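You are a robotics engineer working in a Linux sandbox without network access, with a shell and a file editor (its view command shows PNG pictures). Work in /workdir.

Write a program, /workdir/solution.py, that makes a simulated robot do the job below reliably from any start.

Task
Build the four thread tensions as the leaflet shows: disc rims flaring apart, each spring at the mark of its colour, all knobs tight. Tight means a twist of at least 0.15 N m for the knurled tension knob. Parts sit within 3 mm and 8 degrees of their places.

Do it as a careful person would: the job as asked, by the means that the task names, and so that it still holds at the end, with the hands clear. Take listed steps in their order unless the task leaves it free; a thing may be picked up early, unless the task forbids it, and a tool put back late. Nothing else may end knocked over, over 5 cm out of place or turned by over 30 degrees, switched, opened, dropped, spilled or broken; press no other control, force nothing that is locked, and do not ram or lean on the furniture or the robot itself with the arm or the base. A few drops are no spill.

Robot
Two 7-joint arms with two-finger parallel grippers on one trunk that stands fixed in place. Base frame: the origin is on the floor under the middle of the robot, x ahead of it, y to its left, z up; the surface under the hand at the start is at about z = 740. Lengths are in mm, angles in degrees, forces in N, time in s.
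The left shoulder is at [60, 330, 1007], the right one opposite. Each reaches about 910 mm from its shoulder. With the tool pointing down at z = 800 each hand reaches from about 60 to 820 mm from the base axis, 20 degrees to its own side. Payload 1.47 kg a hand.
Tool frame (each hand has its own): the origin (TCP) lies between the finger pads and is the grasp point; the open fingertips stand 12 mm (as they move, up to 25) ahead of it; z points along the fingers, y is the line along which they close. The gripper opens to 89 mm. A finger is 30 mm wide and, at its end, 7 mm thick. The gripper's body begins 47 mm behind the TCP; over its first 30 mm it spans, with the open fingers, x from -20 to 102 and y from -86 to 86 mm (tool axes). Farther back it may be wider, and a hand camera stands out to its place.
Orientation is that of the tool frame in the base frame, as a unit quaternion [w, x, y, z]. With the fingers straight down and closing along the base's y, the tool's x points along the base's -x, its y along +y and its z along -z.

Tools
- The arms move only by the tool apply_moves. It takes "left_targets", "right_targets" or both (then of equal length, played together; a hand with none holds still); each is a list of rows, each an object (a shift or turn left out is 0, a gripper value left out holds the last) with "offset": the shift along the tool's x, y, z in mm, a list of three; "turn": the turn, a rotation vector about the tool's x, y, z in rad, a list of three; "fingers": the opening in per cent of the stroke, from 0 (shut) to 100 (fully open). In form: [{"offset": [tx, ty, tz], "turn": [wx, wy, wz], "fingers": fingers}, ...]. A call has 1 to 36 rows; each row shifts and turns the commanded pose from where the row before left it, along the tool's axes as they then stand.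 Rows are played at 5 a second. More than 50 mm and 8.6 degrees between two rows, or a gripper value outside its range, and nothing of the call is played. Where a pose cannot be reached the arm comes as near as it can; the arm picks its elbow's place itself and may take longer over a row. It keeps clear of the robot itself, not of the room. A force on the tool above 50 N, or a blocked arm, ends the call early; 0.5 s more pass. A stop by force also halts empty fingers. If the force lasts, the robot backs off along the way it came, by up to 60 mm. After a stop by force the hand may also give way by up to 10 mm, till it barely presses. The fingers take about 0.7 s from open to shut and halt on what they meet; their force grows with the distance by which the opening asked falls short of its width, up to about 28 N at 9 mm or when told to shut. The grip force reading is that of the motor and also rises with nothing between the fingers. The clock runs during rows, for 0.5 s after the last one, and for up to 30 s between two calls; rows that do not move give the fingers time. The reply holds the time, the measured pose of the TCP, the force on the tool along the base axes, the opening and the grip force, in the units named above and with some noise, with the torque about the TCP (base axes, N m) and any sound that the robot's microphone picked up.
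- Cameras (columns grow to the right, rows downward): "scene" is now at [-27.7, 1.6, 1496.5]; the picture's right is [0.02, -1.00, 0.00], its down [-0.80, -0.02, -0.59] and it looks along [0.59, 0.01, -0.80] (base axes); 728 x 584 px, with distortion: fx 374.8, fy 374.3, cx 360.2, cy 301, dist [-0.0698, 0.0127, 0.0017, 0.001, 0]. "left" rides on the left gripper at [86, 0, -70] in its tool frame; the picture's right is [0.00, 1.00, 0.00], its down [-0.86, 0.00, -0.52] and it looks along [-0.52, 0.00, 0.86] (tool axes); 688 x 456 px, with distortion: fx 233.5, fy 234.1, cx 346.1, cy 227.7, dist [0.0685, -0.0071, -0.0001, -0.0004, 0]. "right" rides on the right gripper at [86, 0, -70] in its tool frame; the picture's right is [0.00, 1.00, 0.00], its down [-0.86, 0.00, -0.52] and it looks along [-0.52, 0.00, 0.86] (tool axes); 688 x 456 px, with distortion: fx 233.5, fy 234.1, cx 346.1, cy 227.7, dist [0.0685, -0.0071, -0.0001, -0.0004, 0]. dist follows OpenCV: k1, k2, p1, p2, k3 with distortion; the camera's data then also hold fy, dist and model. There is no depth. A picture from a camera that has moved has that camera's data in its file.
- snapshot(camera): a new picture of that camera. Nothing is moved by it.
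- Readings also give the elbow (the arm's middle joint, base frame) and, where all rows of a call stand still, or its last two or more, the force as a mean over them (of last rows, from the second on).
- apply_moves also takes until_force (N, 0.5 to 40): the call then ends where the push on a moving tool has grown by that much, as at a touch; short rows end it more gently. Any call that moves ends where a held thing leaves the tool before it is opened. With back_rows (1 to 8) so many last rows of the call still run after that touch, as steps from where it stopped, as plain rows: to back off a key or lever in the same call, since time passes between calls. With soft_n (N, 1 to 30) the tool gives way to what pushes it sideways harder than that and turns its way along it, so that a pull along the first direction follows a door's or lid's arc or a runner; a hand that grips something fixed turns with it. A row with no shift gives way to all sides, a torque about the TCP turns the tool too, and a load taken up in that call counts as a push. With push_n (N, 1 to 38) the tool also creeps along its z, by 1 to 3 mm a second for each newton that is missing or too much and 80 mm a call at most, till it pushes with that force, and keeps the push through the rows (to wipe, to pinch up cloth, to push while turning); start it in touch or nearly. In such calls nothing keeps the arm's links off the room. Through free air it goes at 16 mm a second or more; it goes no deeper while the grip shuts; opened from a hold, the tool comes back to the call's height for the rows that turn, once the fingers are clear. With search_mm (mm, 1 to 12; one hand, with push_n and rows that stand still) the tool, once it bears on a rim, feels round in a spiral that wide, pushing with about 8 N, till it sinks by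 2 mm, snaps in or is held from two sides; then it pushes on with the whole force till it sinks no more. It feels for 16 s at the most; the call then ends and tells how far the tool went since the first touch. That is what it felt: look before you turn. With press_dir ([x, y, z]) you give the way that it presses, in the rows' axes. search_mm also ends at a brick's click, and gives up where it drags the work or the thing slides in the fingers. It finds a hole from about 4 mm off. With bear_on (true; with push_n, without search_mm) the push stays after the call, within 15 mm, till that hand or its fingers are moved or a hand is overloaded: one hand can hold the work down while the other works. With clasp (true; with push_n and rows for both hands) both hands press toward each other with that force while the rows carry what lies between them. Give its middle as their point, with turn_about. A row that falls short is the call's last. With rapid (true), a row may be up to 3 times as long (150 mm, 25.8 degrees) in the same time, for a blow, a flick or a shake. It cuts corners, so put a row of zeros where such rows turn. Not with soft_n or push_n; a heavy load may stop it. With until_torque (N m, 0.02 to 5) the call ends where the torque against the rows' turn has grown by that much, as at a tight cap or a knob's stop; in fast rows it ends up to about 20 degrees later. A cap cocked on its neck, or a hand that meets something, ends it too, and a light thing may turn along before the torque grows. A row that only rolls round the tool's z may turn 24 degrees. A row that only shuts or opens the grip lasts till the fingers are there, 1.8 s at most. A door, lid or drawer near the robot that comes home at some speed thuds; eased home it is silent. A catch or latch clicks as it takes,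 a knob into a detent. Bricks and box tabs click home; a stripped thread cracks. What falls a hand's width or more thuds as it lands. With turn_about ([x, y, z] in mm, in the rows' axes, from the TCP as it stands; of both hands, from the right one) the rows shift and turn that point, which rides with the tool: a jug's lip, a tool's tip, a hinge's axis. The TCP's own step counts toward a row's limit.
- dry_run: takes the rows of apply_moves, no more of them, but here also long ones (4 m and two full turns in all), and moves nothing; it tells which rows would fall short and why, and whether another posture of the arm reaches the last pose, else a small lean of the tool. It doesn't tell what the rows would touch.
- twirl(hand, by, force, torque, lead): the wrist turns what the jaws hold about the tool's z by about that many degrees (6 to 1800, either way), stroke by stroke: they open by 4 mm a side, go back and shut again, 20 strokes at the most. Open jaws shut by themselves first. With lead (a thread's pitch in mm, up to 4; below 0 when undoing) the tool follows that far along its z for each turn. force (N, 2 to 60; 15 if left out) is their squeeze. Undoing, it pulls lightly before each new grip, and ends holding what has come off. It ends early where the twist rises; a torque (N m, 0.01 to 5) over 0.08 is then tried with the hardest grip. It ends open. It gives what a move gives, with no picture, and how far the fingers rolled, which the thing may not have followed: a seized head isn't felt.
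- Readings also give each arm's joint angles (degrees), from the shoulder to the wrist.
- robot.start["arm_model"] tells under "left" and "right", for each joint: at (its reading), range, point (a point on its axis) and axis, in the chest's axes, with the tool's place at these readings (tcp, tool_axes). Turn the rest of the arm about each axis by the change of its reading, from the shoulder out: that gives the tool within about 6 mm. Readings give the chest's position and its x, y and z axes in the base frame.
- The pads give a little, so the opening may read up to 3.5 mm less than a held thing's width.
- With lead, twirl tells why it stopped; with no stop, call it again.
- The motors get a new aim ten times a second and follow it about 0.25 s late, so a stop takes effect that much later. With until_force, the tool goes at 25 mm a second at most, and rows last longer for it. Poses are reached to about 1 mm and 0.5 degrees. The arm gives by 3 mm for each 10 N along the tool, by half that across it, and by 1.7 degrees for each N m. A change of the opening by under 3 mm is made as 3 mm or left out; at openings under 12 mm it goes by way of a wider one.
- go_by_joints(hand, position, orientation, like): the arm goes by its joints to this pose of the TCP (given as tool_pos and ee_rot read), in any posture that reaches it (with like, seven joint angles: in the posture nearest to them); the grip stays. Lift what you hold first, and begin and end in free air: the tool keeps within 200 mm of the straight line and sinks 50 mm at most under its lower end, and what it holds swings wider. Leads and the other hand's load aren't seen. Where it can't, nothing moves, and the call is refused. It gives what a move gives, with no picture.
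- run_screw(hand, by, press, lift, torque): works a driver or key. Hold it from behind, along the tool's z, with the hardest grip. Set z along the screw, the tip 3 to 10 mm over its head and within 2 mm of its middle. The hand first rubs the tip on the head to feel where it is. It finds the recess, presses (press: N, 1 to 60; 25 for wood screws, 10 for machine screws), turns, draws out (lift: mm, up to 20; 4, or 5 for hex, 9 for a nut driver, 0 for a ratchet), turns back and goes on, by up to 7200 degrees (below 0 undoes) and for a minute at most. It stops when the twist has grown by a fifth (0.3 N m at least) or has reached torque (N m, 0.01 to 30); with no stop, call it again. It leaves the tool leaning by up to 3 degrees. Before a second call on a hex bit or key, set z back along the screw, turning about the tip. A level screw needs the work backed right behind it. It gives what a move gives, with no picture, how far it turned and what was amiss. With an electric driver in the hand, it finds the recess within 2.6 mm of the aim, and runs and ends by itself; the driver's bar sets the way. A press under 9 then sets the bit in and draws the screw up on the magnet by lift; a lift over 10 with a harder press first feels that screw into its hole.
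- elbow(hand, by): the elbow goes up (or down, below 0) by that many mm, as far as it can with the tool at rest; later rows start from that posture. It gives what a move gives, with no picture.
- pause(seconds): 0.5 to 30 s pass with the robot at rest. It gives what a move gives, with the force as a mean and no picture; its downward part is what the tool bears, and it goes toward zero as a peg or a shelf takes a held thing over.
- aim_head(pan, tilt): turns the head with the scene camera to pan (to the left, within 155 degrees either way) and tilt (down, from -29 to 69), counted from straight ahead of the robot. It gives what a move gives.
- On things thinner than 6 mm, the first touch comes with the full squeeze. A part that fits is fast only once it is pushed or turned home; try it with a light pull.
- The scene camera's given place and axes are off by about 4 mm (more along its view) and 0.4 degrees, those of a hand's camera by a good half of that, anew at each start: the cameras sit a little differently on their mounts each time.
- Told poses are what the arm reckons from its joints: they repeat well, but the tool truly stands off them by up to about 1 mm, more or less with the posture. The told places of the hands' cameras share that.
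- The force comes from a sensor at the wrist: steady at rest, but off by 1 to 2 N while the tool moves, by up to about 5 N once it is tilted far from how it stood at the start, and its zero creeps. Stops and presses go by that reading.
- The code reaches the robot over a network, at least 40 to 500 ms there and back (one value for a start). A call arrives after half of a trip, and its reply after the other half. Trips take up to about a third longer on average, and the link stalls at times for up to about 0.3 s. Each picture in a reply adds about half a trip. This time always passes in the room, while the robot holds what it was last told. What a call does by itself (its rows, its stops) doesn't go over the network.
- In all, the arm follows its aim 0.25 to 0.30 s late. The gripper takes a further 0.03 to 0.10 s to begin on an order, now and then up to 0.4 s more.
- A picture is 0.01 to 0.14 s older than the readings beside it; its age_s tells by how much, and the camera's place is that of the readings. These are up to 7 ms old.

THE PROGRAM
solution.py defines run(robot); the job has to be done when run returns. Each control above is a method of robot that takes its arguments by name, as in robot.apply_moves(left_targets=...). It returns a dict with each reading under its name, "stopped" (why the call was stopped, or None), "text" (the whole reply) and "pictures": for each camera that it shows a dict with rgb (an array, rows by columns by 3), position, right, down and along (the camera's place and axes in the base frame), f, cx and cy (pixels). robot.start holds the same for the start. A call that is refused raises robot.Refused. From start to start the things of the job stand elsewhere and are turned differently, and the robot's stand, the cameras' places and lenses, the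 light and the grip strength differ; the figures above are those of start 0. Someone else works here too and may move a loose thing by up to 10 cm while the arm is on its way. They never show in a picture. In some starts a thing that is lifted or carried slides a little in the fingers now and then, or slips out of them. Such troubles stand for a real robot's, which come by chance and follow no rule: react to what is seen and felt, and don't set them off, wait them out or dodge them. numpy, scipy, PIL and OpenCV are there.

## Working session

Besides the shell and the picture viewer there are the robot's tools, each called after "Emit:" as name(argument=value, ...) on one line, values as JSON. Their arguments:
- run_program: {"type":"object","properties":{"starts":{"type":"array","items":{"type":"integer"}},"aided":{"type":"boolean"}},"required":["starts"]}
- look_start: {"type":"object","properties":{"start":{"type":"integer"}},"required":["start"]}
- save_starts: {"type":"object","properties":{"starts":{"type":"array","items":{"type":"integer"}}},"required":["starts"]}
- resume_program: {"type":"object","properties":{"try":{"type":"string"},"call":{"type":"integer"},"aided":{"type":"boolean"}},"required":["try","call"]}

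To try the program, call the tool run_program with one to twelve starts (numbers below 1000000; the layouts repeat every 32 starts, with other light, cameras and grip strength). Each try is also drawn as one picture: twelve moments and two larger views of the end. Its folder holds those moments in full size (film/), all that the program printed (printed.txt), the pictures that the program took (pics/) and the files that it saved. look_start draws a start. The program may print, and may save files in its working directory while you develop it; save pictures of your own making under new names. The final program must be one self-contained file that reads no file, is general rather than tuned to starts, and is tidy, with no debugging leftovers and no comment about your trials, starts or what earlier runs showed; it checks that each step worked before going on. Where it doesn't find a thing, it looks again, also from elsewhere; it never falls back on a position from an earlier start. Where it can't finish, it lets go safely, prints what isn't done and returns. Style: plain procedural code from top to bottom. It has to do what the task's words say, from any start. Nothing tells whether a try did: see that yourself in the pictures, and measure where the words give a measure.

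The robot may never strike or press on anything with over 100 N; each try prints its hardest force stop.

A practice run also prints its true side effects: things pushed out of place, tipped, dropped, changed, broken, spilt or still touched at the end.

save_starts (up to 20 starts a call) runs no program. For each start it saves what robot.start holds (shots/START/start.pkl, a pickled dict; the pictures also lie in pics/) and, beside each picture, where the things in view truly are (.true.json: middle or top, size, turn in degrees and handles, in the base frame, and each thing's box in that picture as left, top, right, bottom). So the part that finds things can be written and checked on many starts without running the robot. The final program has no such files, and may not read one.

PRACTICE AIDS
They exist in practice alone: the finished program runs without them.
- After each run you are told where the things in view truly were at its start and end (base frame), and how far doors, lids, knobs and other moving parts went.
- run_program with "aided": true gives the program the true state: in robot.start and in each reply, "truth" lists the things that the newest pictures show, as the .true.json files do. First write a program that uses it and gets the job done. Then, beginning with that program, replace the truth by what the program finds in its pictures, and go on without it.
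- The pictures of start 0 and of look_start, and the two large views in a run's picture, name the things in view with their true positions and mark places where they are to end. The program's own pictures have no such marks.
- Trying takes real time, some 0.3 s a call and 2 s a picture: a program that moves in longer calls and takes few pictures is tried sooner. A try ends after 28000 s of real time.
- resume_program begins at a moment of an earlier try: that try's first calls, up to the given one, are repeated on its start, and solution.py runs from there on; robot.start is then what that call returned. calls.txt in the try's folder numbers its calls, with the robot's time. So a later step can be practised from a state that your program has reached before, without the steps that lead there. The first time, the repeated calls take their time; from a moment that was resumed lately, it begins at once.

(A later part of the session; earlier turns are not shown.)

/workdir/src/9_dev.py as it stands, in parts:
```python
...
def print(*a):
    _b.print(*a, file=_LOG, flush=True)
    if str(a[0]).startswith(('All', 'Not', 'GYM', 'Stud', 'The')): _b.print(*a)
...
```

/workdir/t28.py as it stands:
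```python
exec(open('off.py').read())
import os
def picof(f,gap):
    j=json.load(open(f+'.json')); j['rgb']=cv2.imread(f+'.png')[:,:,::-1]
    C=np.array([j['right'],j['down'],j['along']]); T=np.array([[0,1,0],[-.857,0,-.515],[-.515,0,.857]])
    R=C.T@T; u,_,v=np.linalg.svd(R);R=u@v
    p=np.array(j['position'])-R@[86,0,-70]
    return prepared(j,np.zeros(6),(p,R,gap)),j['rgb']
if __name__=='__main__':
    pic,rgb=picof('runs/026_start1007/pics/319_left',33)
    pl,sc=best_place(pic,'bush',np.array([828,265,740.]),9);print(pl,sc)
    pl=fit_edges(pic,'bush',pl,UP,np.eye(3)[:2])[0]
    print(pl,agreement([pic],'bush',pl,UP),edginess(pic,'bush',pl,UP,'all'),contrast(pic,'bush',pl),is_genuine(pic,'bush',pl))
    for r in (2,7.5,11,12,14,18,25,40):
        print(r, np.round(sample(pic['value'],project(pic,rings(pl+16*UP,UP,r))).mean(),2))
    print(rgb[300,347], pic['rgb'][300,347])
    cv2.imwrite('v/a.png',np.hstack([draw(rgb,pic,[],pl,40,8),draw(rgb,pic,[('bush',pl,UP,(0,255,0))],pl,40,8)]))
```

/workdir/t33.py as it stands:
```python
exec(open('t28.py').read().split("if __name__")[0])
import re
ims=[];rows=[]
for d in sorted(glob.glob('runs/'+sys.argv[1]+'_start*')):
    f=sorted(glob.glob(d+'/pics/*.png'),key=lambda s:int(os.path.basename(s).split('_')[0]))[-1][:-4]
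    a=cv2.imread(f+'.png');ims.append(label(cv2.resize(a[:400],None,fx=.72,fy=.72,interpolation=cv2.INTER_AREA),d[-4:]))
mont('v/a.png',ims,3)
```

View /workdir/v/a.png

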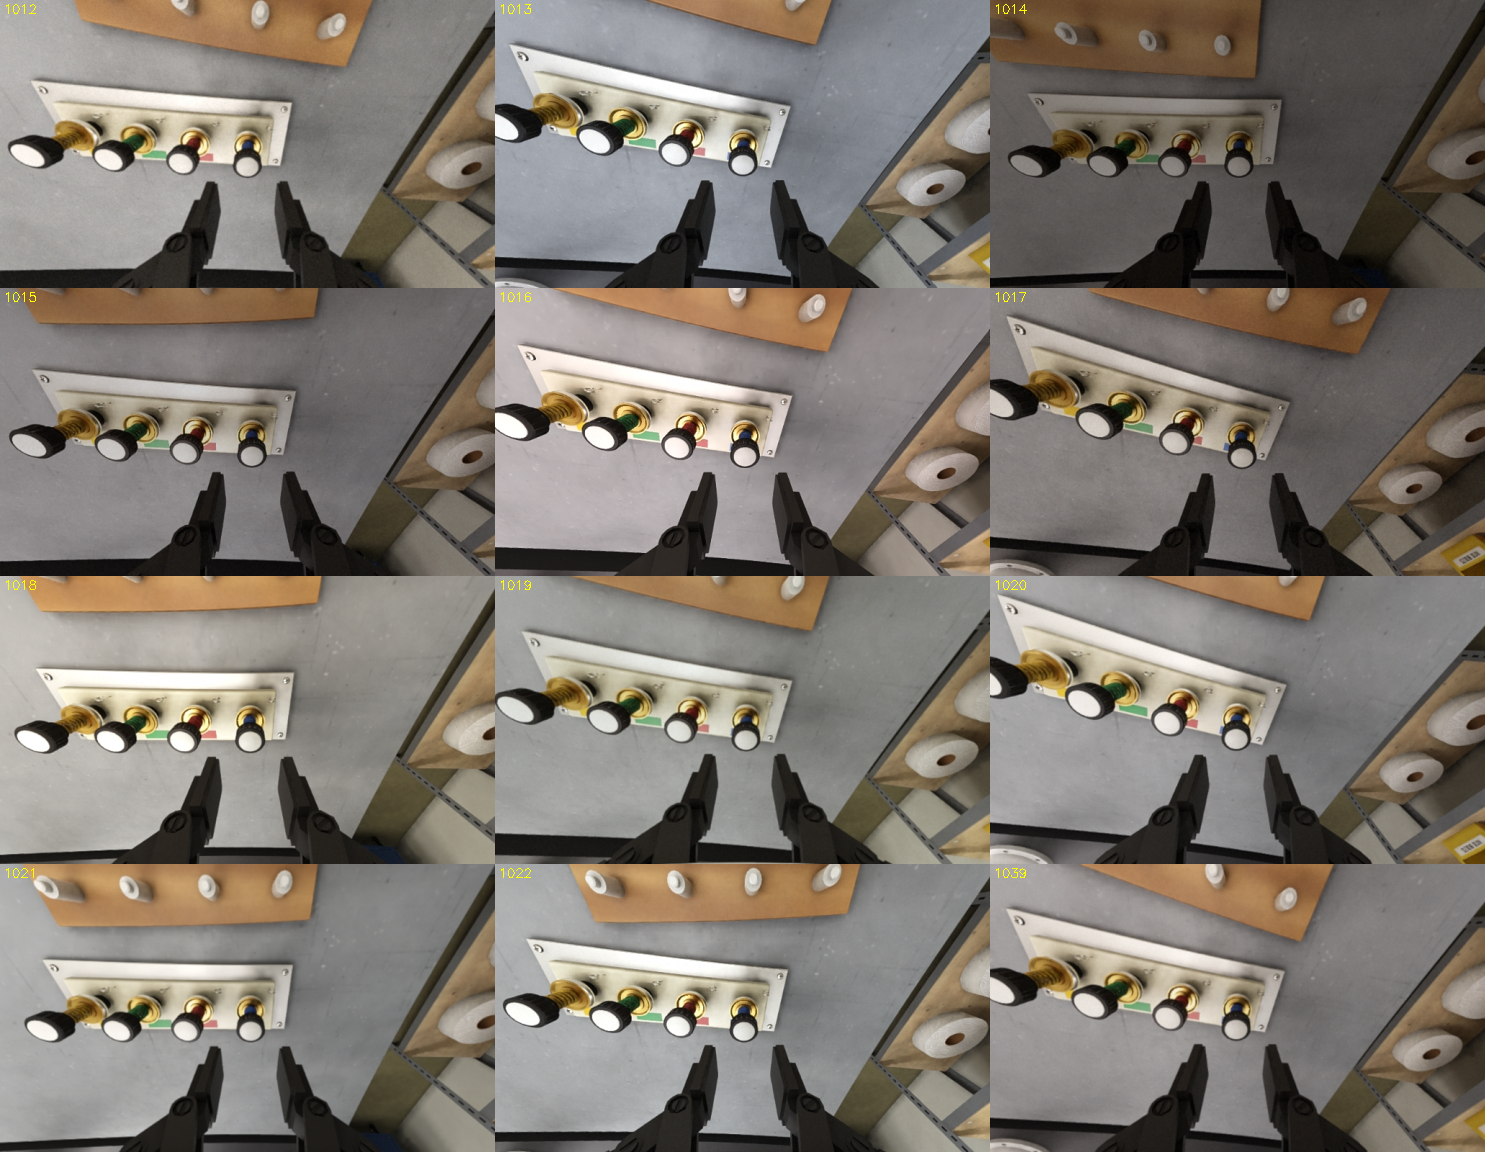

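Emit:
run_program(starts=[1023,1024,1025,1026,1027,1028,1029,1030,1031,1032,1033,1034])

```text
start 1023: the program ran to its end; ended at 1702 s after 664 calls; force stops 0; side effects: none; picture: runs/028_start1023/film.png
truly, at the start (base frame, mm): spacer bush middle [773.0, 253.0, 748.0], turned 33.0 degrees; steel tension disc middle [657.0, -1.0, 778.0], turned -87.0 degrees; brass tension disc middle [720.0, 2.0, 778.0], turned -87.0 degrees; tension spring middle [723.0, 136.0, 752.0], turned -30.0 degrees; spacer bush middle [550.0, 186.0, 748.0], turned -52.0 degrees; steel tension disc middle [660.0, -65.0, 778.0], turned -87.0 degrees; brass tension disc middle [723.0, -62.0, 778.0], turned -87.0 degrees; tension spring middle [712.0, 77.0, 752.0], turned -88.0 degrees; spacer bush middle [474.0, 287.0, 748.0], turned 92.0 degrees; steel tension disc middle [663.0, -129.0, 778.0], turned -87.0 degrees; brass tension disc middle [726.0, -126.0, 778.0], turned -87.0 degrees; tension spring middle [677.0, 218.0, 752.0], turned 3.0 degrees; spacer bush middle [462.0, 21.0, 748.0], turned 59.0 degrees; steel tension disc middle [665.0, -193.0, 778.0], turned -87.0 degrees; brass tension disc middle [729.0, -190.0, 778.0], turned -87.0 degrees; tension spring middle [518.0, 144.0, 752.0], turned -115.0 degrees
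truly, at the end (base frame, mm): spacer bush middle [540.0, 38.0, 766.0], turned -11.0 degrees; steel tension disc middle [540.0, -24.0, 776.0], turned -57.0 degrees; brass tension disc middle [540.0, -148.0, 780.0], turned -98.0 degrees; tension spring middle [541.0, 38.0, 794.0], turned -30.0 degrees; steel tension disc middle [540.0, 38.0, 776.0], turned -89.0 degrees; brass tension disc middle [540.0, -24.0, 780.0], turned -90.0 degrees; tension spring middle [540.0, -24.0, 794.0], turned -73.0 degrees; steel tension disc middle [540.0, -86.0, 776.0], turned -40.0 degrees; brass tension disc middle [540.0, 38.0, 780.0], turned -46.0 degrees; tension spring middle [540.0, -87.0, 794.0], turned -14.0 degrees; steel tension disc middle [540.0, -148.0, 776.0], turned -53.0 degrees; brass tension disc middle [540.0, -86.0, 780.0], turned -91.0 degrees; tension spring middle [540.0, -148.0, 794.0], turned -140.0 degrees; knurled tension knob middle [540.0, 38.0, 816.0], turned 2.0 degrees; knurled tension knob middle [540.0, -86.0, 816.0], turned 15.0 degrees; knurled tension knob middle [540.0, -24.0, 816.0], turned 165.0 degrees
All four tensions are built.

start 1024: the program ran to its end; ended at 2026 s after 696 calls; force stops 0; side effects: none; picture: runs/028_start1024/film.png
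truly, at the start (base frame, mm): spacer bush middle [697.0, 283.0, 748.0], turned 50.0 degrees; steel tension disc middle [667.0, 137.0, 778.0], turned -94.0 degrees; brass tension disc middle [730.0, 132.0, 778.0], turned -94.0 degrees; tension spring middle [648.0, 280.0, 752.0], turned -108.0 degrees; spacer bush middle [512.0, 261.0, 748.0], turned -172.0 degrees; steel tension disc middle [662.0, 73.0, 778.0], turned -94.0 degrees; brass tension disc middle [726.0, 68.0, 778.0], turned -94.0 degrees; tension spring middle [656.0, 221.0, 752.0], turned 151.0 degrees; spacer bush middle [473.0, 332.0, 748.0], turned -17.0 degrees; steel tension disc middle [657.0, 9.0, 778.0], turned -94.0 degrees; brass tension disc middle [721.0, 4.0, 778.0], turned -94.0 degrees; tension spring middle [629.0, 358.0, 752.0], turned 121.0 degrees; spacer bush middle [454.0, 137.0, 748.0], turned -104.0 degrees; steel tension disc middle [653.0, -55.0, 778.0], turned -94.0 degrees; brass tension disc middle [716.0, -59.0, 778.0], turned -94.0 degrees; tension spring middle [560.0, 230.0, 752.0], turned 90.0 degrees
truly, at the end (base frame, mm): steel tension disc middle [540.0, -48.0, 776.0], turned -74.0 degrees; brass tension disc middle [540.0, 138.0, 780.0], turned -102.0 degrees; tension spring middle [540.0, 137.0, 794.0], turned -109.0 degrees; steel tension disc middle [540.0, 138.0, 776.0], turned -108.0 degrees; brass tension disc middle [540.0, -48.0, 780.0], turned -74.0 degrees; tension spring middle [541.0, 76.0, 794.0], turned 163.0 degrees; spacer bush middle [540.0, -48.0, 766.0], turned -35.0 degrees; steel tension disc middle [540.0, 76.0, 776.0], turned -70.0 degrees; brass tension disc middle [540.0, 14.0, 780.0], turned -123.0 degrees; tension spring middle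 [541.0, 13.0, 794.0], turned 101.0 degrees; steel tension disc middle [540.0, 14.0, 776.0], turned -77.0 degrees; brass tension disc middle [540.0, 76.0, 780.0], turned -95.0 degrees; tension spring middle [540.0, -49.0, 794.0], turned 95.0 degrees; knurled tension knob middle [540.0, 76.0, 816.0], turned 39.0 degrees; knurled tension knob middle [540.0, 138.0, 816.0], turned 2.0 degrees; knurled tension knob middle [540.0, -48.0, 816.0], turned 55.0 degrees
The knob part is not in the fingers; looking for it.
All four tensions are built.

start 1025: the program ran to its end; ended at 2084 s after 834 calls; force stops 0; side effects: none; picture: runs/028_start1025/film.png
truly, at the start (base frame, mm): spacer bush middle [517.0, 35.0, 748.0], turned 37.0 degrees; steel tension disc middle [698.0, 69.0, 778.0], turned -94.0 degrees; brass tension disc middle [762.0, 64.0, 778.0], turned -94.0 degrees; tension spring middle [793.0, 239.0, 752.0], turned 97.0 degrees; spacer bush middle [764.0, 164.0, 748.0], turned 160.0 degrees; steel tension disc middle [693.0, 5.0, 778.0], turned -94.0 degrees; brass tension disc middle [757.0, 1.0, 778.0], turned -94.0 degrees; tension spring middle [544.0, 181.0, 752.0], turned -132.0 degrees; spacer bush middle [702.0, 241.0, 748.0], turned 3.0 degrees; steel tension disc middle [688.0, -58.0, 778.0], turned -94.0 degrees; brass tension disc middle [752.0, -63.0, 778.0], turned -94.0 degrees; tension spring middle [626.0, 206.0, 752.0], turned -65.0 degrees; spacer bush middle [452.0, 27.0, 748.0], turned -125.0 degrees; steel tension disc middle [683.0, -122.0, 778.0], turned -94.0 degrees; brass tension disc middle [747.0, -127.0, 778.0], turned -94.0 degrees; tension spring middle [746.0, 230.0, 752.0], turned -11.0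 degrees
truly, at the end (base frame, mm): steel tension disc middle [590.0, 88.0, 776.0], turned -101.0 degrees; brass tension disc middle [590.0, 88.0, 780.0], turned -89.0 degrees; tension spring middle [591.0, 89.0, 794.0], turned -98.0 degrees; spacer bush middle [590.0, 88.0, 766.0], turned 132.0 degrees; steel tension disc middle [590.0, -36.0, 776.0], turned -66.0 degrees; brass tension disc middle [590.0, -36.0, 780.0], turned -72.0 degrees; tension spring middle [590.0, 26.0, 794.0], turned -159.0 degrees; steel tension disc middle [590.0, 26.0, 776.0], turned -59.0 degrees; brass tension disc middle [590.0, -98.0, 780.0], turned -118.0 degrees; tension spring middle [590.0, -36.0, 794.0], turned -75.0 degrees; spacer bush middle [590.0, 26.0, 766.0], turned -100.0 degrees; steel tension disc middle [590.0, -98.0, 776.0], turned -59.0 degrees; brass tension disc middle [590.0, 26.0, 780.0], turned -106.0 degrees; tension spring middle [590.0, -99.0, 794.0], turned -28.0 degrees; knurled tension knob middle [590.0, -36.0, 816.0], turned 36.0 degrees; knurled tension knob middle [590.0, 88.0, 816.0], turned -21.0 degrees
The spring part is not in the fingers; looking for it.
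All four tensions are built.

start 1026: the program ran to its end; ended at 1684 s after 625 calls; force stops 0; side effects: none; picture: runs/028_start1026/film.png
truly, at the start (base frame, mm): spacer bush middle [337.0, 14.0, 748.0], turned -178.0 degrees; steel tension disc middle [632.0, -83.0, 778.0], turned -91.0 degrees; brass tension disc middle [696.0, -84.0, 778.0], turned -91.0 degrees; tension spring middle [695.0, 82.0, 752.0], turned 167.0 degrees; spacer bush middle [648.0, 189.0, 748.0], turned 54.0 degrees; steel tension disc middle [632.0, -147.0, 778.0], turned -91.0 degrees; brass tension disc middle [696.0, -148.0, 778.0], turned -91.0 degrees; tension spring middle [638.0, 120.0, 752.0], turned -179.0 degrees; spacer bush middle [574.0, 259.0, 748.0], turned -69.0 degrees; steel tension disc middle [631.0, -211.0, 778.0], turned -91.0 degrees; brass tension disc middle [695.0, -212.0, 778.0], turned -91.0 degrees; tension spring middle [724.0, 314.0, 752.0], turned -90.0 degrees; spacer bush middle [442.0, -127.0, 748.0], turned 27.0 degrees; steel tension disc middle [630.0, -275.0, 778.0], turned -91.0 degrees; brass tension disc middle [694.0, -276.0, 778.0], turned -91.0 degrees; tension spring middle [590.0, 220.0, 752.0], turned 9.0 degrees
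truly, at the end (base frame, mm): steel tension disc middle [540.0, 38.0, 776.0], turned -89.0 degrees; brass tension disc middle [540.0, 38.0, 780.0], turned -72.0 degrees; tension spring middle [541.0, 38.0, 794.0], turned 173.0 degrees; steel tension disc middle [540.0, -86.0, 776.0], turned -50.0 degrees; brass tension disc middle [540.0, -148.0, 780.0], turned -79.0 degrees; tension spring middle [540.0, -24.0, 794.0], turned 162.0 degrees; spacer bush middle [540.0, -148.0, 766.0], turned -48.0 degrees; steel tension disc middle [540.0, -24.0, 776.0], turned -34.0 degrees; brass tension disc middle [540.0, -86.0, 780.0], turned -90.0 degrees; tension spring middle [540.0, -85.0, 794.0], turned -114.0 degrees; spacer bush middle [539.0, 38.0, 766.0], turned 32.0 degrees; steel tension disc middle [540.0, -148.0, 776.0], turned -53.0 degrees; brass tension disc middle [540.0, -24.0, 780.0], turned -81.0 degrees; tension spring middle [540.0, -147.0, 794.0], turned -31.0 degrees; knurled tension knob middle [540.0, -148.0, 816.0], turned 122.0 degrees; knurled tension knob middle [540.0, 38.0, 816.0], turned 38.0 degrees
All four tensions are built.

start 1027: the program ran to its end; ended at 1751 s after 650 calls; force stops 0; side effects: none; picture: runs/028_start1027/film.png
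truly, at the start (base frame, mm): spacer bush middle [525.0, 182.0, 748.0], turned 88.0 degrees; steel tension disc middle [686.0, 37.0, 778.0], turned -88.0 degrees; brass tension disc middle [750.0, 40.0, 778.0], turned -88.0 degrees; tension spring middle [740.0, 105.0, 752.0], turned 99.0 degrees; spacer bush middle [512.0, -150.0, 748.0], turned 110.0 degrees; steel tension disc middle [689.0, -27.0, 778.0], turned -88.0 degrees; brass tension disc middle [752.0, -24.0, 778.0], turned -88.0 degrees; tension spring middle [684.0, 103.0, 752.0], turned 2.0 degrees; spacer bush middle [569.0, 143.0, 748.0], turned -71.0 degrees; steel tension disc middle [691.0, -90.0, 778.0], turned -88.0 degrees; brass tension disc middle [755.0, -88.0, 778.0], turned -88.0 degrees; tension spring middle [745.0, 162.0, 752.0], turned 171.0 degrees; spacer bush middle [706.0, 192.0, 748.0], turned 10.0 degrees; steel tension disc middle [693.0, -154.0, 778.0], turned -88.0 degrees; brass tension disc middle [757.0, -152.0, 778.0], turned -88.0 degrees; tension spring middle [621.0, 159.0, 752.0], turned 87.0 degrees
truly, at the end (base frame, mm): steel tension disc middle [590.0, -85.0, 776.0], turned -118.0 degrees; brass tension disc middle [590.0, -23.0, 780.0], turned -53.0 degrees; tension spring middle [590.0, 37.0, 794.0], turned 133.0 degrees; steel tension disc middle [590.0, -23.0, 776.0], turned -53.0 degrees; brass tension disc middle [590.0, -148.0, 780.0], turned -122.0 degrees; tension spring middle [591.0, -24.0, 794.0], turned 17.0 degrees; spacer bush middle [590.0, 38.0, 766.0], turned -96.0 degrees; steel tension disc middle [590.0, 39.0, 776.0], turned -82.0 degrees; brass tension disc middle [590.0, -86.0, 780.0], turned -99.0 degrees; tension spring middle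 [590.0, -86.0, 794.0], turned 163.0 degrees; steel tension disc middle [590.0, -148.0, 776.0], turned -53.0 degrees; brass tension disc middle [590.0, 38.0, 780.0], turned -97.0 degrees; tension spring middle [590.0, -147.0, 794.0], turned 50.0 degrees; knurled tension knob middle [590.0, 38.0, 816.0], turned 95.0 degrees; knurled tension knob middle [590.0, -24.0, 816.0], turned -10.0 degrees; knurled tension knob middle [590.0, -86.0, 816.0], turned -103.0 degrees
All four tensions are built.

start 1028: the program ran to its end; ended at 1894 s after 792 calls; force stops 0; side effects: none; picture: runs/028_start1028/film.png
truly, at the start (base frame, mm): spacer bush middle [721.0, 419.0, 748.0], turned -168.0 degrees; steel tension disc middle [673.0, 164.0, 778.0], turned -94.0 degrees; brass tension disc middle [737.0, 160.0, 778.0], turned -94.0 degrees; tension spring middle [667.0, 268.0, 752.0], turned -164.0 degrees; spacer bush middle [458.0, 37.0, 748.0], turned -165.0 degrees; steel tension disc middle [669.0, 100.0, 778.0], turned -94.0 degrees; brass tension disc middle [733.0, 96.0, 778.0], turned -94.0 degrees; tension spring middle [622.0, 260.0, 752.0], turned -20.0 degrees; spacer bush middle [330.0, 241.0, 748.0], turned 10.0 degrees; steel tension disc middle [665.0, 36.0, 778.0], turned -94.0 degrees; brass tension disc middle [729.0, 32.0, 778.0], turned -94.0 degrees; tension spring middle [739.0, 306.0, 752.0], turned -108.0 degrees; spacer bush middle [379.0, 159.0, 748.0], turned -91.0 degrees; steel tension disc middle [661.0, -28.0, 778.0], turned -94.0 degrees; brass tension disc middle [725.0, -32.0, 778.0], turned -94.0 degrees; tension spring middle [590.0, 307.0, 752.0], turned 36.0 degrees
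truly, at the end (base frame, mm): steel tension disc middle [540.0, 188.0, 776.0], turned -109.0 degrees; brass tension disc middle [540.0, 188.0, 780.0], turned -64.0 degrees; tension spring middle [539.0, 189.0, 794.0], turned -162.0 degrees; steel tension disc middle [540.0, 2.0, 776.0], turned -79.0 degrees; brass tension disc middle [540.0, 2.0, 780.0], turned -104.0 degrees; tension spring middle [541.0, 126.0, 794.0], turned -12.0 degrees; steel tension disc middle [540.0, 126.0, 776.0], turned -63.0 degrees; brass tension disc middle [540.0, 64.0, 780.0], turned -117.0 degrees; tension spring middle [541.0, 64.0, 794.0], turned -118.0 degrees; spacer bush middle [540.0, 2.0, 766.0], turned -169.0 degrees; steel tension disc middle [540.0, 64.0, 776.0], turned -74.0 degrees; brass tension disc middle [540.0, 126.0, 780.0], turned -108.0 degrees; tension spring middle [541.0, 1.0, 794.0], turned 17.0 degrees; knurled tension knob middle [540.0, 64.0, 816.0], turned 36.0 degrees; knurled tension knob middle [540.0, 188.0, 816.0], turned -151.0 degrees; knurled tension knob middle [540.0, 126.0, 816.0], turned -40.0 degrees
The bush part is not in the fingers; looking for it.
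All four tensions are built.

start 1029: the program ran to its end; ended at 2113 s after 772 calls; force stops 0; side effects: none; picture: runs/028_start1029/film.png
truly, at the start (base frame, mm): spacer bush middle [419.0, -119.0, 748.0], turned 156.0 degrees; steel tension disc middle [657.0, -18.0, 778.0], turned -92.0 degrees; brass tension disc middle [721.0, -20.0, 778.0], turned -92.0 degrees; tension spring middle [632.0, 102.0, 752.0], turned -117.0 degrees; spacer bush middle [678.0, 89.0, 748.0], turned 2.0 degrees; steel tension disc middle [655.0, -82.0, 778.0], turned -92.0 degrees; brass tension disc middle [719.0, -84.0, 778.0], turned -92.0 degrees; tension spring middle [639.0, 152.0, 752.0], turned -60.0 degrees; spacer bush middle [598.0, 232.0, 748.0], turned -152.0 degrees; steel tension disc middle [654.0, -146.0, 778.0], turned -92.0 degrees; brass tension disc middle [718.0, -148.0, 778.0], turned -92.0 degrees; tension spring middle [714.0, 206.0, 752.0], turned -110.0 degrees; spacer bush middle [688.0, 283.0, 748.0], turned 63.0 degrees; steel tension disc middle [652.0, -210.0, 778.0], turned -92.0 degrees; brass tension disc middle [716.0, -212.0, 778.0], turned -92.0 degrees; tension spring middle [476.0, 265.0, 752.0], turned 138.0 degrees
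truly, at the end (base frame, mm): spacer bush middle [541.0, 38.0, 766.0], turned 169.0 degrees; steel tension disc middle [540.0, -86.0, 776.0], turned -76.0 degrees; brass tension disc middle [540.0, 38.0, 780.0], turned -78.0 degrees; tension spring middle [540.0, 38.0, 794.0], turned -121.0 degrees; steel tension disc middle [540.0, 38.0, 776.0], turned -89.0 degrees; brass tension disc middle [540.0, -86.0, 780.0], turned -51.0 degrees; tension spring middle [540.0, -24.0, 794.0], turned -83.0 degrees; steel tension disc middle [540.0, -25.0, 776.0], turned -43.0 degrees; brass tension disc middle [540.0, -24.0, 780.0], turned -100.0 degrees; tension spring middle [540.0, -87.0, 794.0], turned -130.0 degrees; spacer bush middle [540.0, -148.0, 766.0], turned 22.0 degrees; steel tension disc middle [540.0, -148.0, 776.0], turned -51.0 degrees; brass tension disc middle [540.0, -148.0, 780.0], turned -97.0 degrees; tension spring middle [540.0, -148.0, 794.0], turned 87.0 degrees; knurled tension knob middle [540.0, 38.0, 816.0], turned 79.0 degrees; knurled tension knob middle [540.0, -148.0, 816.0], turned -32.0 degrees
The spring part is not in the fingers; looking for it.
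All four tensions are built.

start 1030: the program ran to its end; ended at 1797 s after 663 calls; force stops 0; side effects: none; picture: runs/028_start1030/film.png
truly, at the start (base frame, mm): spacer bush middle [637.0, 162.0, 748.0], turned 63.0 degrees; steel tension disc middle [642.0, -5.0, 778.0], turned -93.0 degrees; brass tension disc middle [705.0, -8.0, 778.0], turned -93.0 degrees; tension spring middle [726.0, 76.0, 752.0], turned 45.0 degrees; spacer bush middle [509.0, 105.0, 748.0], turned 28.0 degrees; steel tension disc middle [638.0, -69.0, 778.0], turned -93.0 degrees; brass tension disc middle [702.0, -72.0, 778.0], turned -93.0 degrees; tension spring middle [566.0, 97.0, 752.0], turned -169.0 degrees; spacer bush middle [434.0, 29.0, 748.0], turned -176.0 degrees; steel tension disc middle [635.0, -133.0, 778.0], turned -93.0 degrees; brass tension disc middle [699.0, -136.0, 778.0], turned -93.0 degrees; tension spring middle [677.0, 152.0, 752.0], turned -86.0 degrees; spacer bush middle [411.0, -64.0, 748.0], turned -162.0 degrees; steel tension disc middle [631.0, -197.0, 778.0], turned -93.0 degrees; brass tension disc middle [695.0, -200.0, 778.0], turned -93.0 degrees; tension spring middle [531.0, 154.0, 752.0], turned -19.0 degrees
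truly, at the end (base frame, mm): steel tension disc middle [540.0, -136.0, 776.0], turned -73.0 degrees; brass tension disc middle [540.0, -12.0, 780.0], turned -72.0 degrees; tension spring middle [541.0, -12.0, 794.0], turned 45.0 degrees; steel tension disc middle [540.0, -74.0, 776.0], turned -61.0 degrees; brass tension disc middle [541.0, -136.0, 780.0], turned -36.0 degrees; tension spring middle [541.0, -74.0, 794.0], turned 148.0 degrees; spacer bush middle [540.0, -198.0, 766.0], turned -147.0 degrees; steel tension disc middle [540.0, -12.0, 776.0], turned -91.0 degrees; brass tension disc middle [540.0, -197.0, 780.0], turned -94.0 degrees; tension spring middle [541.0, -136.0, 794.0], turned -101.0 degrees; spacer bush middle [540.0, -12.0, 766.0], turned -149.0 degrees; steel tension disc middle [540.0, -198.0, 776.0], turned -54.0 degrees; brass tension disc middle [540.0, -73.0, 780.0], turned -84.0 degrees; tension spring middle [541.0, -197.0, 794.0], turned -63.0 degrees; knurled tension knob middle [540.0, -12.0, 816.0], turned -73.0 degrees; knurled tension knob middle [540.0, -198.0, 816.0], turned 159.0 degrees
All four tensions are built.

start 1031: the program ran to its end; ended at 2000 s after 810 calls; force stops 0; side effects: none; picture: runs/028_start1031/film.png
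truly, at the start (base frame, mm): spacer bush middle [392.0, 201.0, 748.0], turned -89.0 degrees; steel tension disc middle [715.0, 88.0, 778.0], turned -91.0 degrees; brass tension disc middle [779.0, 87.0, 778.0], turned -91.0 degrees; tension spring middle [796.0, 155.0, 752.0], turned 167.0 degrees; spacer bush middle [675.0, 186.0, 748.0], turned 13.0 degrees; steel tension disc middle [714.0, 24.0, 778.0], turned -91.0 degrees; brass tension disc middle [778.0, 23.0, 778.0], turned -91.0 degrees; tension spring middle [610.0, 194.0, 752.0], turned 17.0 degrees; spacer bush middle [568.0, 265.0, 748.0], turned -53.0 degrees; steel tension disc middle [713.0, -40.0, 778.0], turned -91.0 degrees; brass tension disc middle [777.0, -41.0, 778.0], turned -91.0 degrees; tension spring middle [782.0, 278.0, 752.0], turned -134.0 degrees; spacer bush middle [648.0, 96.0, 748.0], turned 98.0 degrees; steel tension disc middle [712.0, -104.0, 778.0], turned -91.0 degrees; brass tension disc middle [776.0, -105.0, 778.0], turned -91.0 degrees; tension spring middle [584.0, 304.0, 752.0], turned -96.0 degrees
truly, at the end (base frame, mm): spacer bush middle [591.0, 26.0, 766.0], turned -78.0 degrees; steel tension disc middle [591.0, 88.0, 776.0], turned -106.0 degrees; brass tension disc middle [590.0, 88.0, 780.0], turned -89.0 degrees; tension spring middle [590.0, 88.0, 794.0], turned 111.0 degrees; spacer bush middle [590.0, 88.0, 766.0], turned -13.0 degrees; steel tension disc middle [590.0, 26.0, 776.0], turned -63.0 degrees; brass tension disc middle [590.0, -36.0, 780.0], turned -85.0 degrees; tension spring middle [590.0, 25.0, 794.0], turned 32.0 degrees; steel tension disc middle [590.0, -98.0, 776.0], turned -63.0 degrees; brass tension disc middle [590.0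, -98.0, 780.0], turned -103.0 degrees; tension spring middle [591.0, -36.0, 794.0], turned -148.0 degrees; steel tension disc middle [590.0, -36.0, 776.0], turned -49.0 degrees; brass tension disc middle [590.0, 26.0, 780.0], turned -85.0 degrees; tension spring middle [590.0, -98.0, 794.0], turned -119.0 degrees; knurled tension knob middle [590.0, 88.0, 816.0], turned -30.0 degrees; knurled tension knob middle [590.0, 26.0, 816.0], turned -2.0 degrees
The spring part is not in the fingers; looking for it.
All four tensions are built.

start 1032: the program ran to its end; ended at 2050 s after 747 calls; force stops 0; side effects: none; picture: runs/028_start1032/film.png
truly, at the start (base frame, mm): spacer bush middle [722.0, 227.0, 748.0], turned -76.0 degrees; steel tension disc middle [655.0, 65.0, 778.0], turned -86.0 degrees; brass tension disc middle [719.0, 69.0, 778.0], turned -86.0 degrees; tension spring middle [710.0, 186.0, 752.0], turned 151.0 degrees; spacer bush middle [494.0, 215.0, 748.0], turned 107.0 degrees; steel tension disc middle [660.0, 1.0, 778.0], turned -86.0 degrees; brass tension disc middle [724.0, 6.0, 778.0], turned -86.0 degrees; tension spring middle [561.0, 190.0, 752.0], turned -60.0 degrees; spacer bush middle [421.0, -2.0, 748.0], turned 92.0 degrees; steel tension disc middle [665.0, -63.0, 778.0], turned -86.0 degrees; brass tension disc middle [729.0, -58.0, 778.0], turned -86.0 degrees; tension spring middle [612.0, 283.0, 752.0], turned 140.0 degrees; spacer bush middle [459.0, 45.0, 748.0], turned -11.0 degrees; steel tension disc middle [670.0, -127.0, 778.0], turned -86.0 degrees; brass tension disc middle [734.0, -122.0, 778.0], turned -86.0 degrees; tension spring middle [488.0, 174.0, 752.0], turned -95.0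 degrees
truly, at the end (base frame, mm): steel tension disc middle [540.0, 88.0, 776.0], turned -77.0 degrees; brass tension disc middle [540.0, 88.0, 780.0], turned -58.0 degrees; tension spring middle [541.0, 88.0, 794.0], turned 164.0 degrees; steel tension disc middle [541.0, -98.0, 776.0], turned -78.0 degrees; brass tension disc middle [540.0, -36.0, 780.0], turned -45.0 degrees; tension spring middle [540.0, 25.0, 794.0], turned -46.0 degrees; steel tension disc middle [540.0, -36.0, 776.0], turned -45.0 degrees; brass tension disc middle [540.0, -98.0, 780.0], turned -53.0 degrees; tension spring middle [540.0, -36.0, 794.0], turned -18.0 degrees; spacer bush middle [540.0, 88.0, 766.0], turned -12.0 degrees; steel tension disc middle [540.0, 26.0, 776.0], turned -46.0 degrees; brass tension disc middle [540.0, 26.0, 780.0], turned -93.0 degrees; tension spring middle [540.0, -98.0, 794.0], turned -149.0 degrees; knurled tension knob middle [540.0, 88.0, 816.0], turned -39.0 degrees; knurled tension knob middle [540.0, 26.0, 816.0], turned -71.0 degrees; knurled tension knob middle [540.0, -36.0, 816.0], turned -134.0 degrees
The spring part is not in the fingers; looking for it.
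All four tensions are built.

start 1033: the program ran to its end; ended at 2026 s after 710 calls; force stops 0; side effects: none; picture: runs/028_start1033/film.png
truly, at the start (base frame, mm): spacer bush middle [709.0, 257.0, 748.0], turned -106.0 degrees; steel tension disc middle [633.0, -21.0, 778.0], turned -87.0 degrees; brass tension disc middle [697.0, -18.0, 778.0], turned -87.0 degrees; tension spring middle [630.0, 114.0, 752.0], turned -118.0 degrees; spacer bush middle [448.0, -37.0, 748.0], turned -42.0 degrees; steel tension disc middle [636.0, -85.0, 778.0], turned -87.0 degrees; brass tension disc middle [700.0, -82.0, 778.0], turned -87.0 degrees; tension spring middle [513.0, 157.0, 752.0], turned -45.0 degrees; spacer bush middle [577.0, 122.0, 748.0], turned -50.0 degrees; steel tension disc middle [638.0, -149.0, 778.0], turned -87.0 degrees; brass tension disc middle [702.0, -146.0, 778.0], turned -87.0 degrees; tension spring middle [645.0, 196.0, 752.0], turned -128.0 degrees; spacer bush middle [785.0, 198.0, 748.0], turned 133.0 degrees; steel tension disc middle [641.0, -213.0, 778.0], turned -87.0 degrees; brass tension disc middle [705.0, -210.0, 778.0], turned -87.0 degrees; tension spring middle [686.0, 103.0, 752.0], turned 146.0 degrees
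truly, at the end (base frame, mm): steel tension disc middle [540.0, -12.0, 776.0], turned -79.0 degrees; brass tension disc middle [540.0, -12.0, 780.0], turned -75.0 degrees; tension spring middle [540.0, -12.0, 794.0], turned -158.0 degrees; spacer bush middle [540.0, -12.0, 766.0], turned -34.0 degrees; steel tension disc middle [540.0, -136.0, 776.0], turned -85.0 degrees; brass tension disc middle [540.0, -136.0, 780.0], turned -101.0 degrees; tension spring middle [541.0, -75.0, 794.0], turned -81.0 degrees; steel tension disc middle [540.0, -74.0, 776.0], turned -40.0 degrees; brass tension disc middle [540.0, -74.0, 780.0], turned -85.0 degrees; tension spring middle [540.0, -137.0, 794.0], turned -145.0 degrees; spacer bush middle [540.0, -198.0, 766.0], turned 116.0 degrees; steel tension disc middle [540.0, -198.0, 776.0], turned -58.0 degrees; brass tension disc middle [540.0, -198.0, 780.0], turned -58.0 degrees; tension spring middle [540.0, -198.0, 794.0], turned 111.0 degrees; knurled tension knob middle [540.0, -74.0, 816.0], turned -1.0 degrees; knurled tension knob middle [540.0, -12.0, 816.0], turned 47.0 degrees
The spring part is not in the fingers; looking for it.
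All four tensions are built.

start 1034: the program ran to its end; ended at 1805 s after 676 calls; force stops 0; side effects: none; picture: runs/028_start1034/film.png
truly, at the start (base frame, mm): spacer bush middle [677.0, 212.0, 748.0], turned -87.0 degrees; steel tension disc middle [672.0, 91.0, 778.0], turned -95.0 degrees; brass tension disc middle [735.0, 86.0, 778.0], turned -95.0 degrees; tension spring middle [679.0, 262.0, 752.0], turned -41.0 degrees; spacer bush middle [417.0, -99.0, 748.0], turned 89.0 degrees; steel tension disc middle [666.0, 27.0, 778.0], turned -95.0 degrees; brass tension disc middle [730.0, 22.0, 778.0], turned -95.0 degrees; tension spring middle [658.0, 158.0, 752.0], turned 91.0 degrees; spacer bush middle [629.0, 275.0, 748.0], turned 39.0 degrees; steel tension disc middle [661.0, -37.0, 778.0], turned -95.0 degrees; brass tension disc middle [725.0, -42.0, 778.0], turned -95.0 degrees; tension spring middle [733.0, 305.0, 752.0], turned 166.0 degrees; spacer bush middle [612.0, 190.0, 748.0], turned -131.0 degrees; steel tension disc middle [656.0, -100.0, 778.0], turned -95.0 degrees; brass tension disc middle [719.0, -106.0, 778.0], turned -95.0 degrees; tension spring middle [713.0, 210.0, 752.0], turned 52.0 degrees
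truly, at the end (base frame, mm): steel tension disc middle [540.0, -98.0, 776.0], turned -106.0 degrees; brass tension disc middle [540.0, 88.0, 780.0], turned -93.0 degrees; tension spring middle [540.0, 87.0, 794.0], turned -46.0 degrees; spacer bush middle [540.0, 88.0, 766.0], turned 101.0 degrees; steel tension disc middle [540.0, 88.0, 776.0], turned -95.0 degrees; brass tension disc middle [540.0, -36.0, 780.0], turned -64.0 degrees; tension spring middle [541.0, 26.0, 794.0], turned 147.0 degrees; steel tension disc middle [540.0, -36.0, 776.0], turned -62.0 degrees; brass tension disc middle [540.0, -98.0, 780.0], turned -99.0 degrees; tension spring middle [540.0, -36.0, 794.0], turned 144.0 degrees; spacer bush middle [540.0, 26.0, 766.0], turned -123.0 degrees; steel tension disc middle [540.0, 26.0, 776.0], turned -66.0 degrees; brass tension disc middle [540.0, 26.0, 780.0], turned -108.0 degrees; tension spring middle [541.0, -98.0, 794.0], turned 34.0 degrees; knurled tension knob middle [540.0, 88.0, 816.0], turned 145.0 degrees; knurled tension knob middle [540.0, -98.0, 816.0], turned 102.0 degrees
The bush part is not in the fingers; looking for it.
All four tensions are built.
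```

```bash
cd /workdir; python3 t33.py 028; cmp solution.py runs/028_start1034/solution.py && cmp solution.py runs/027_start1039/solution.py && echo same; grep -n -i "open(\|pickle\|truth\|debug\|TODO\|trial\|imwrite" solution.py; grep -n "print(" solution.py; for d in runs/027_* runs/028_*; do grep -c "not in the fingers" $d/printed.txt; done | tr '\n' ' '; echo; cat runs/027_*/printed.txt runs/028_*/printed.txt | sort | uniq -c; python3 - <<'E'
import ast,re
s=open('/workdir/solution.py').read();t=ast.parse(s)
names=[n.name for n in t.body if isinstance(n,(ast.FunctionDef,ast.ClassDef))]+[x.id for n in t.body if isinstance(n,ast.Assign) for x in n.targets]
print('unused:',[n for n in names if len(re.findall(r'\b'+n+r'\b',s))<2])
E
```

```text
same
843:def in_the_open(position):
866:        glide(hand, (in_the_open(position), axes))
867:        if not swing(hand, in_the_open(goal), goal_axes):
868:            glide(hand, (np.r_[in_the_open(goal)[:2], goal[2]], goal_axes))
1583:        print(f'The {layer_of(plan["kind"])} part is not in the fingers; looking for it.')
1639:        print('All four tensions are built.')
1641:        print(f'Not finished: {trouble}.')
1644:                print(f'Stud {index + 1} from the left still lacks: {", ".join(LAYERS[built:])}.')
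2 2 3 2 0 0 0 1 0 2 1 1 0 1 1 0 0 1 1 0 1 1 1 1 
     24 All four tensions are built.
     10 The bush part is not in the fingers; looking for it.
      3 The knob part is not in the fingers; looking for it.
      9 The spring part is not in the fingers; looking for it.
unused: []
```

View /workdir/v/a.png

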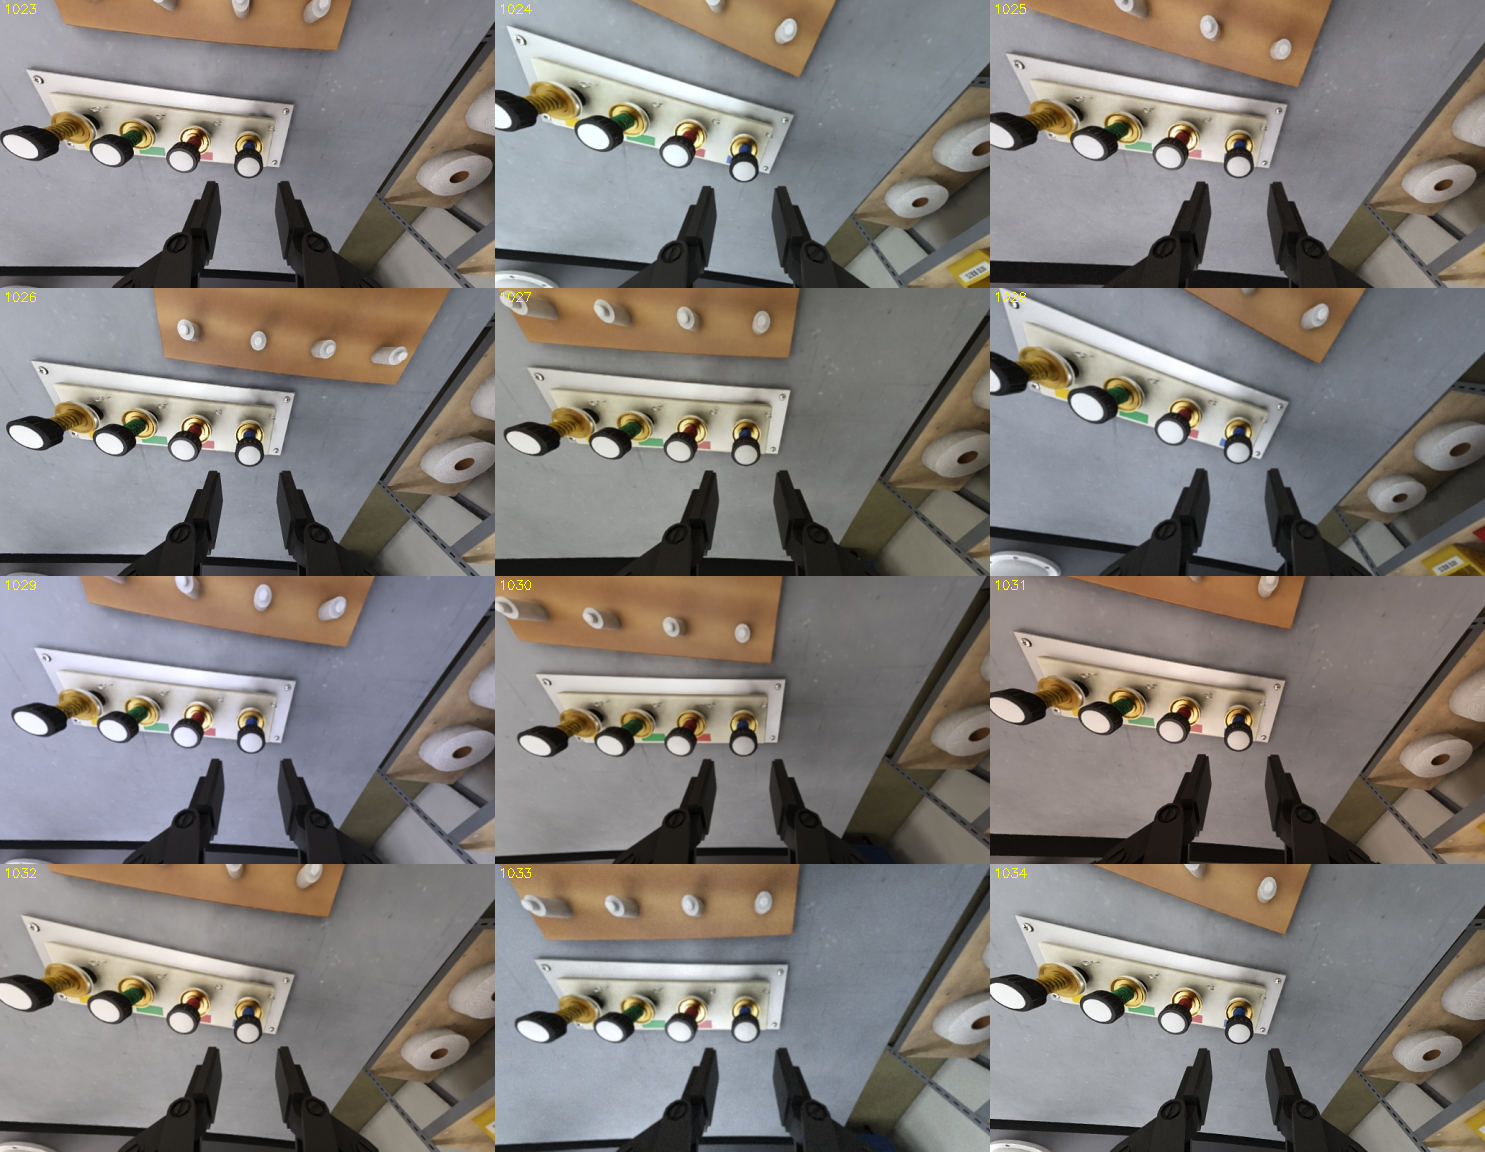

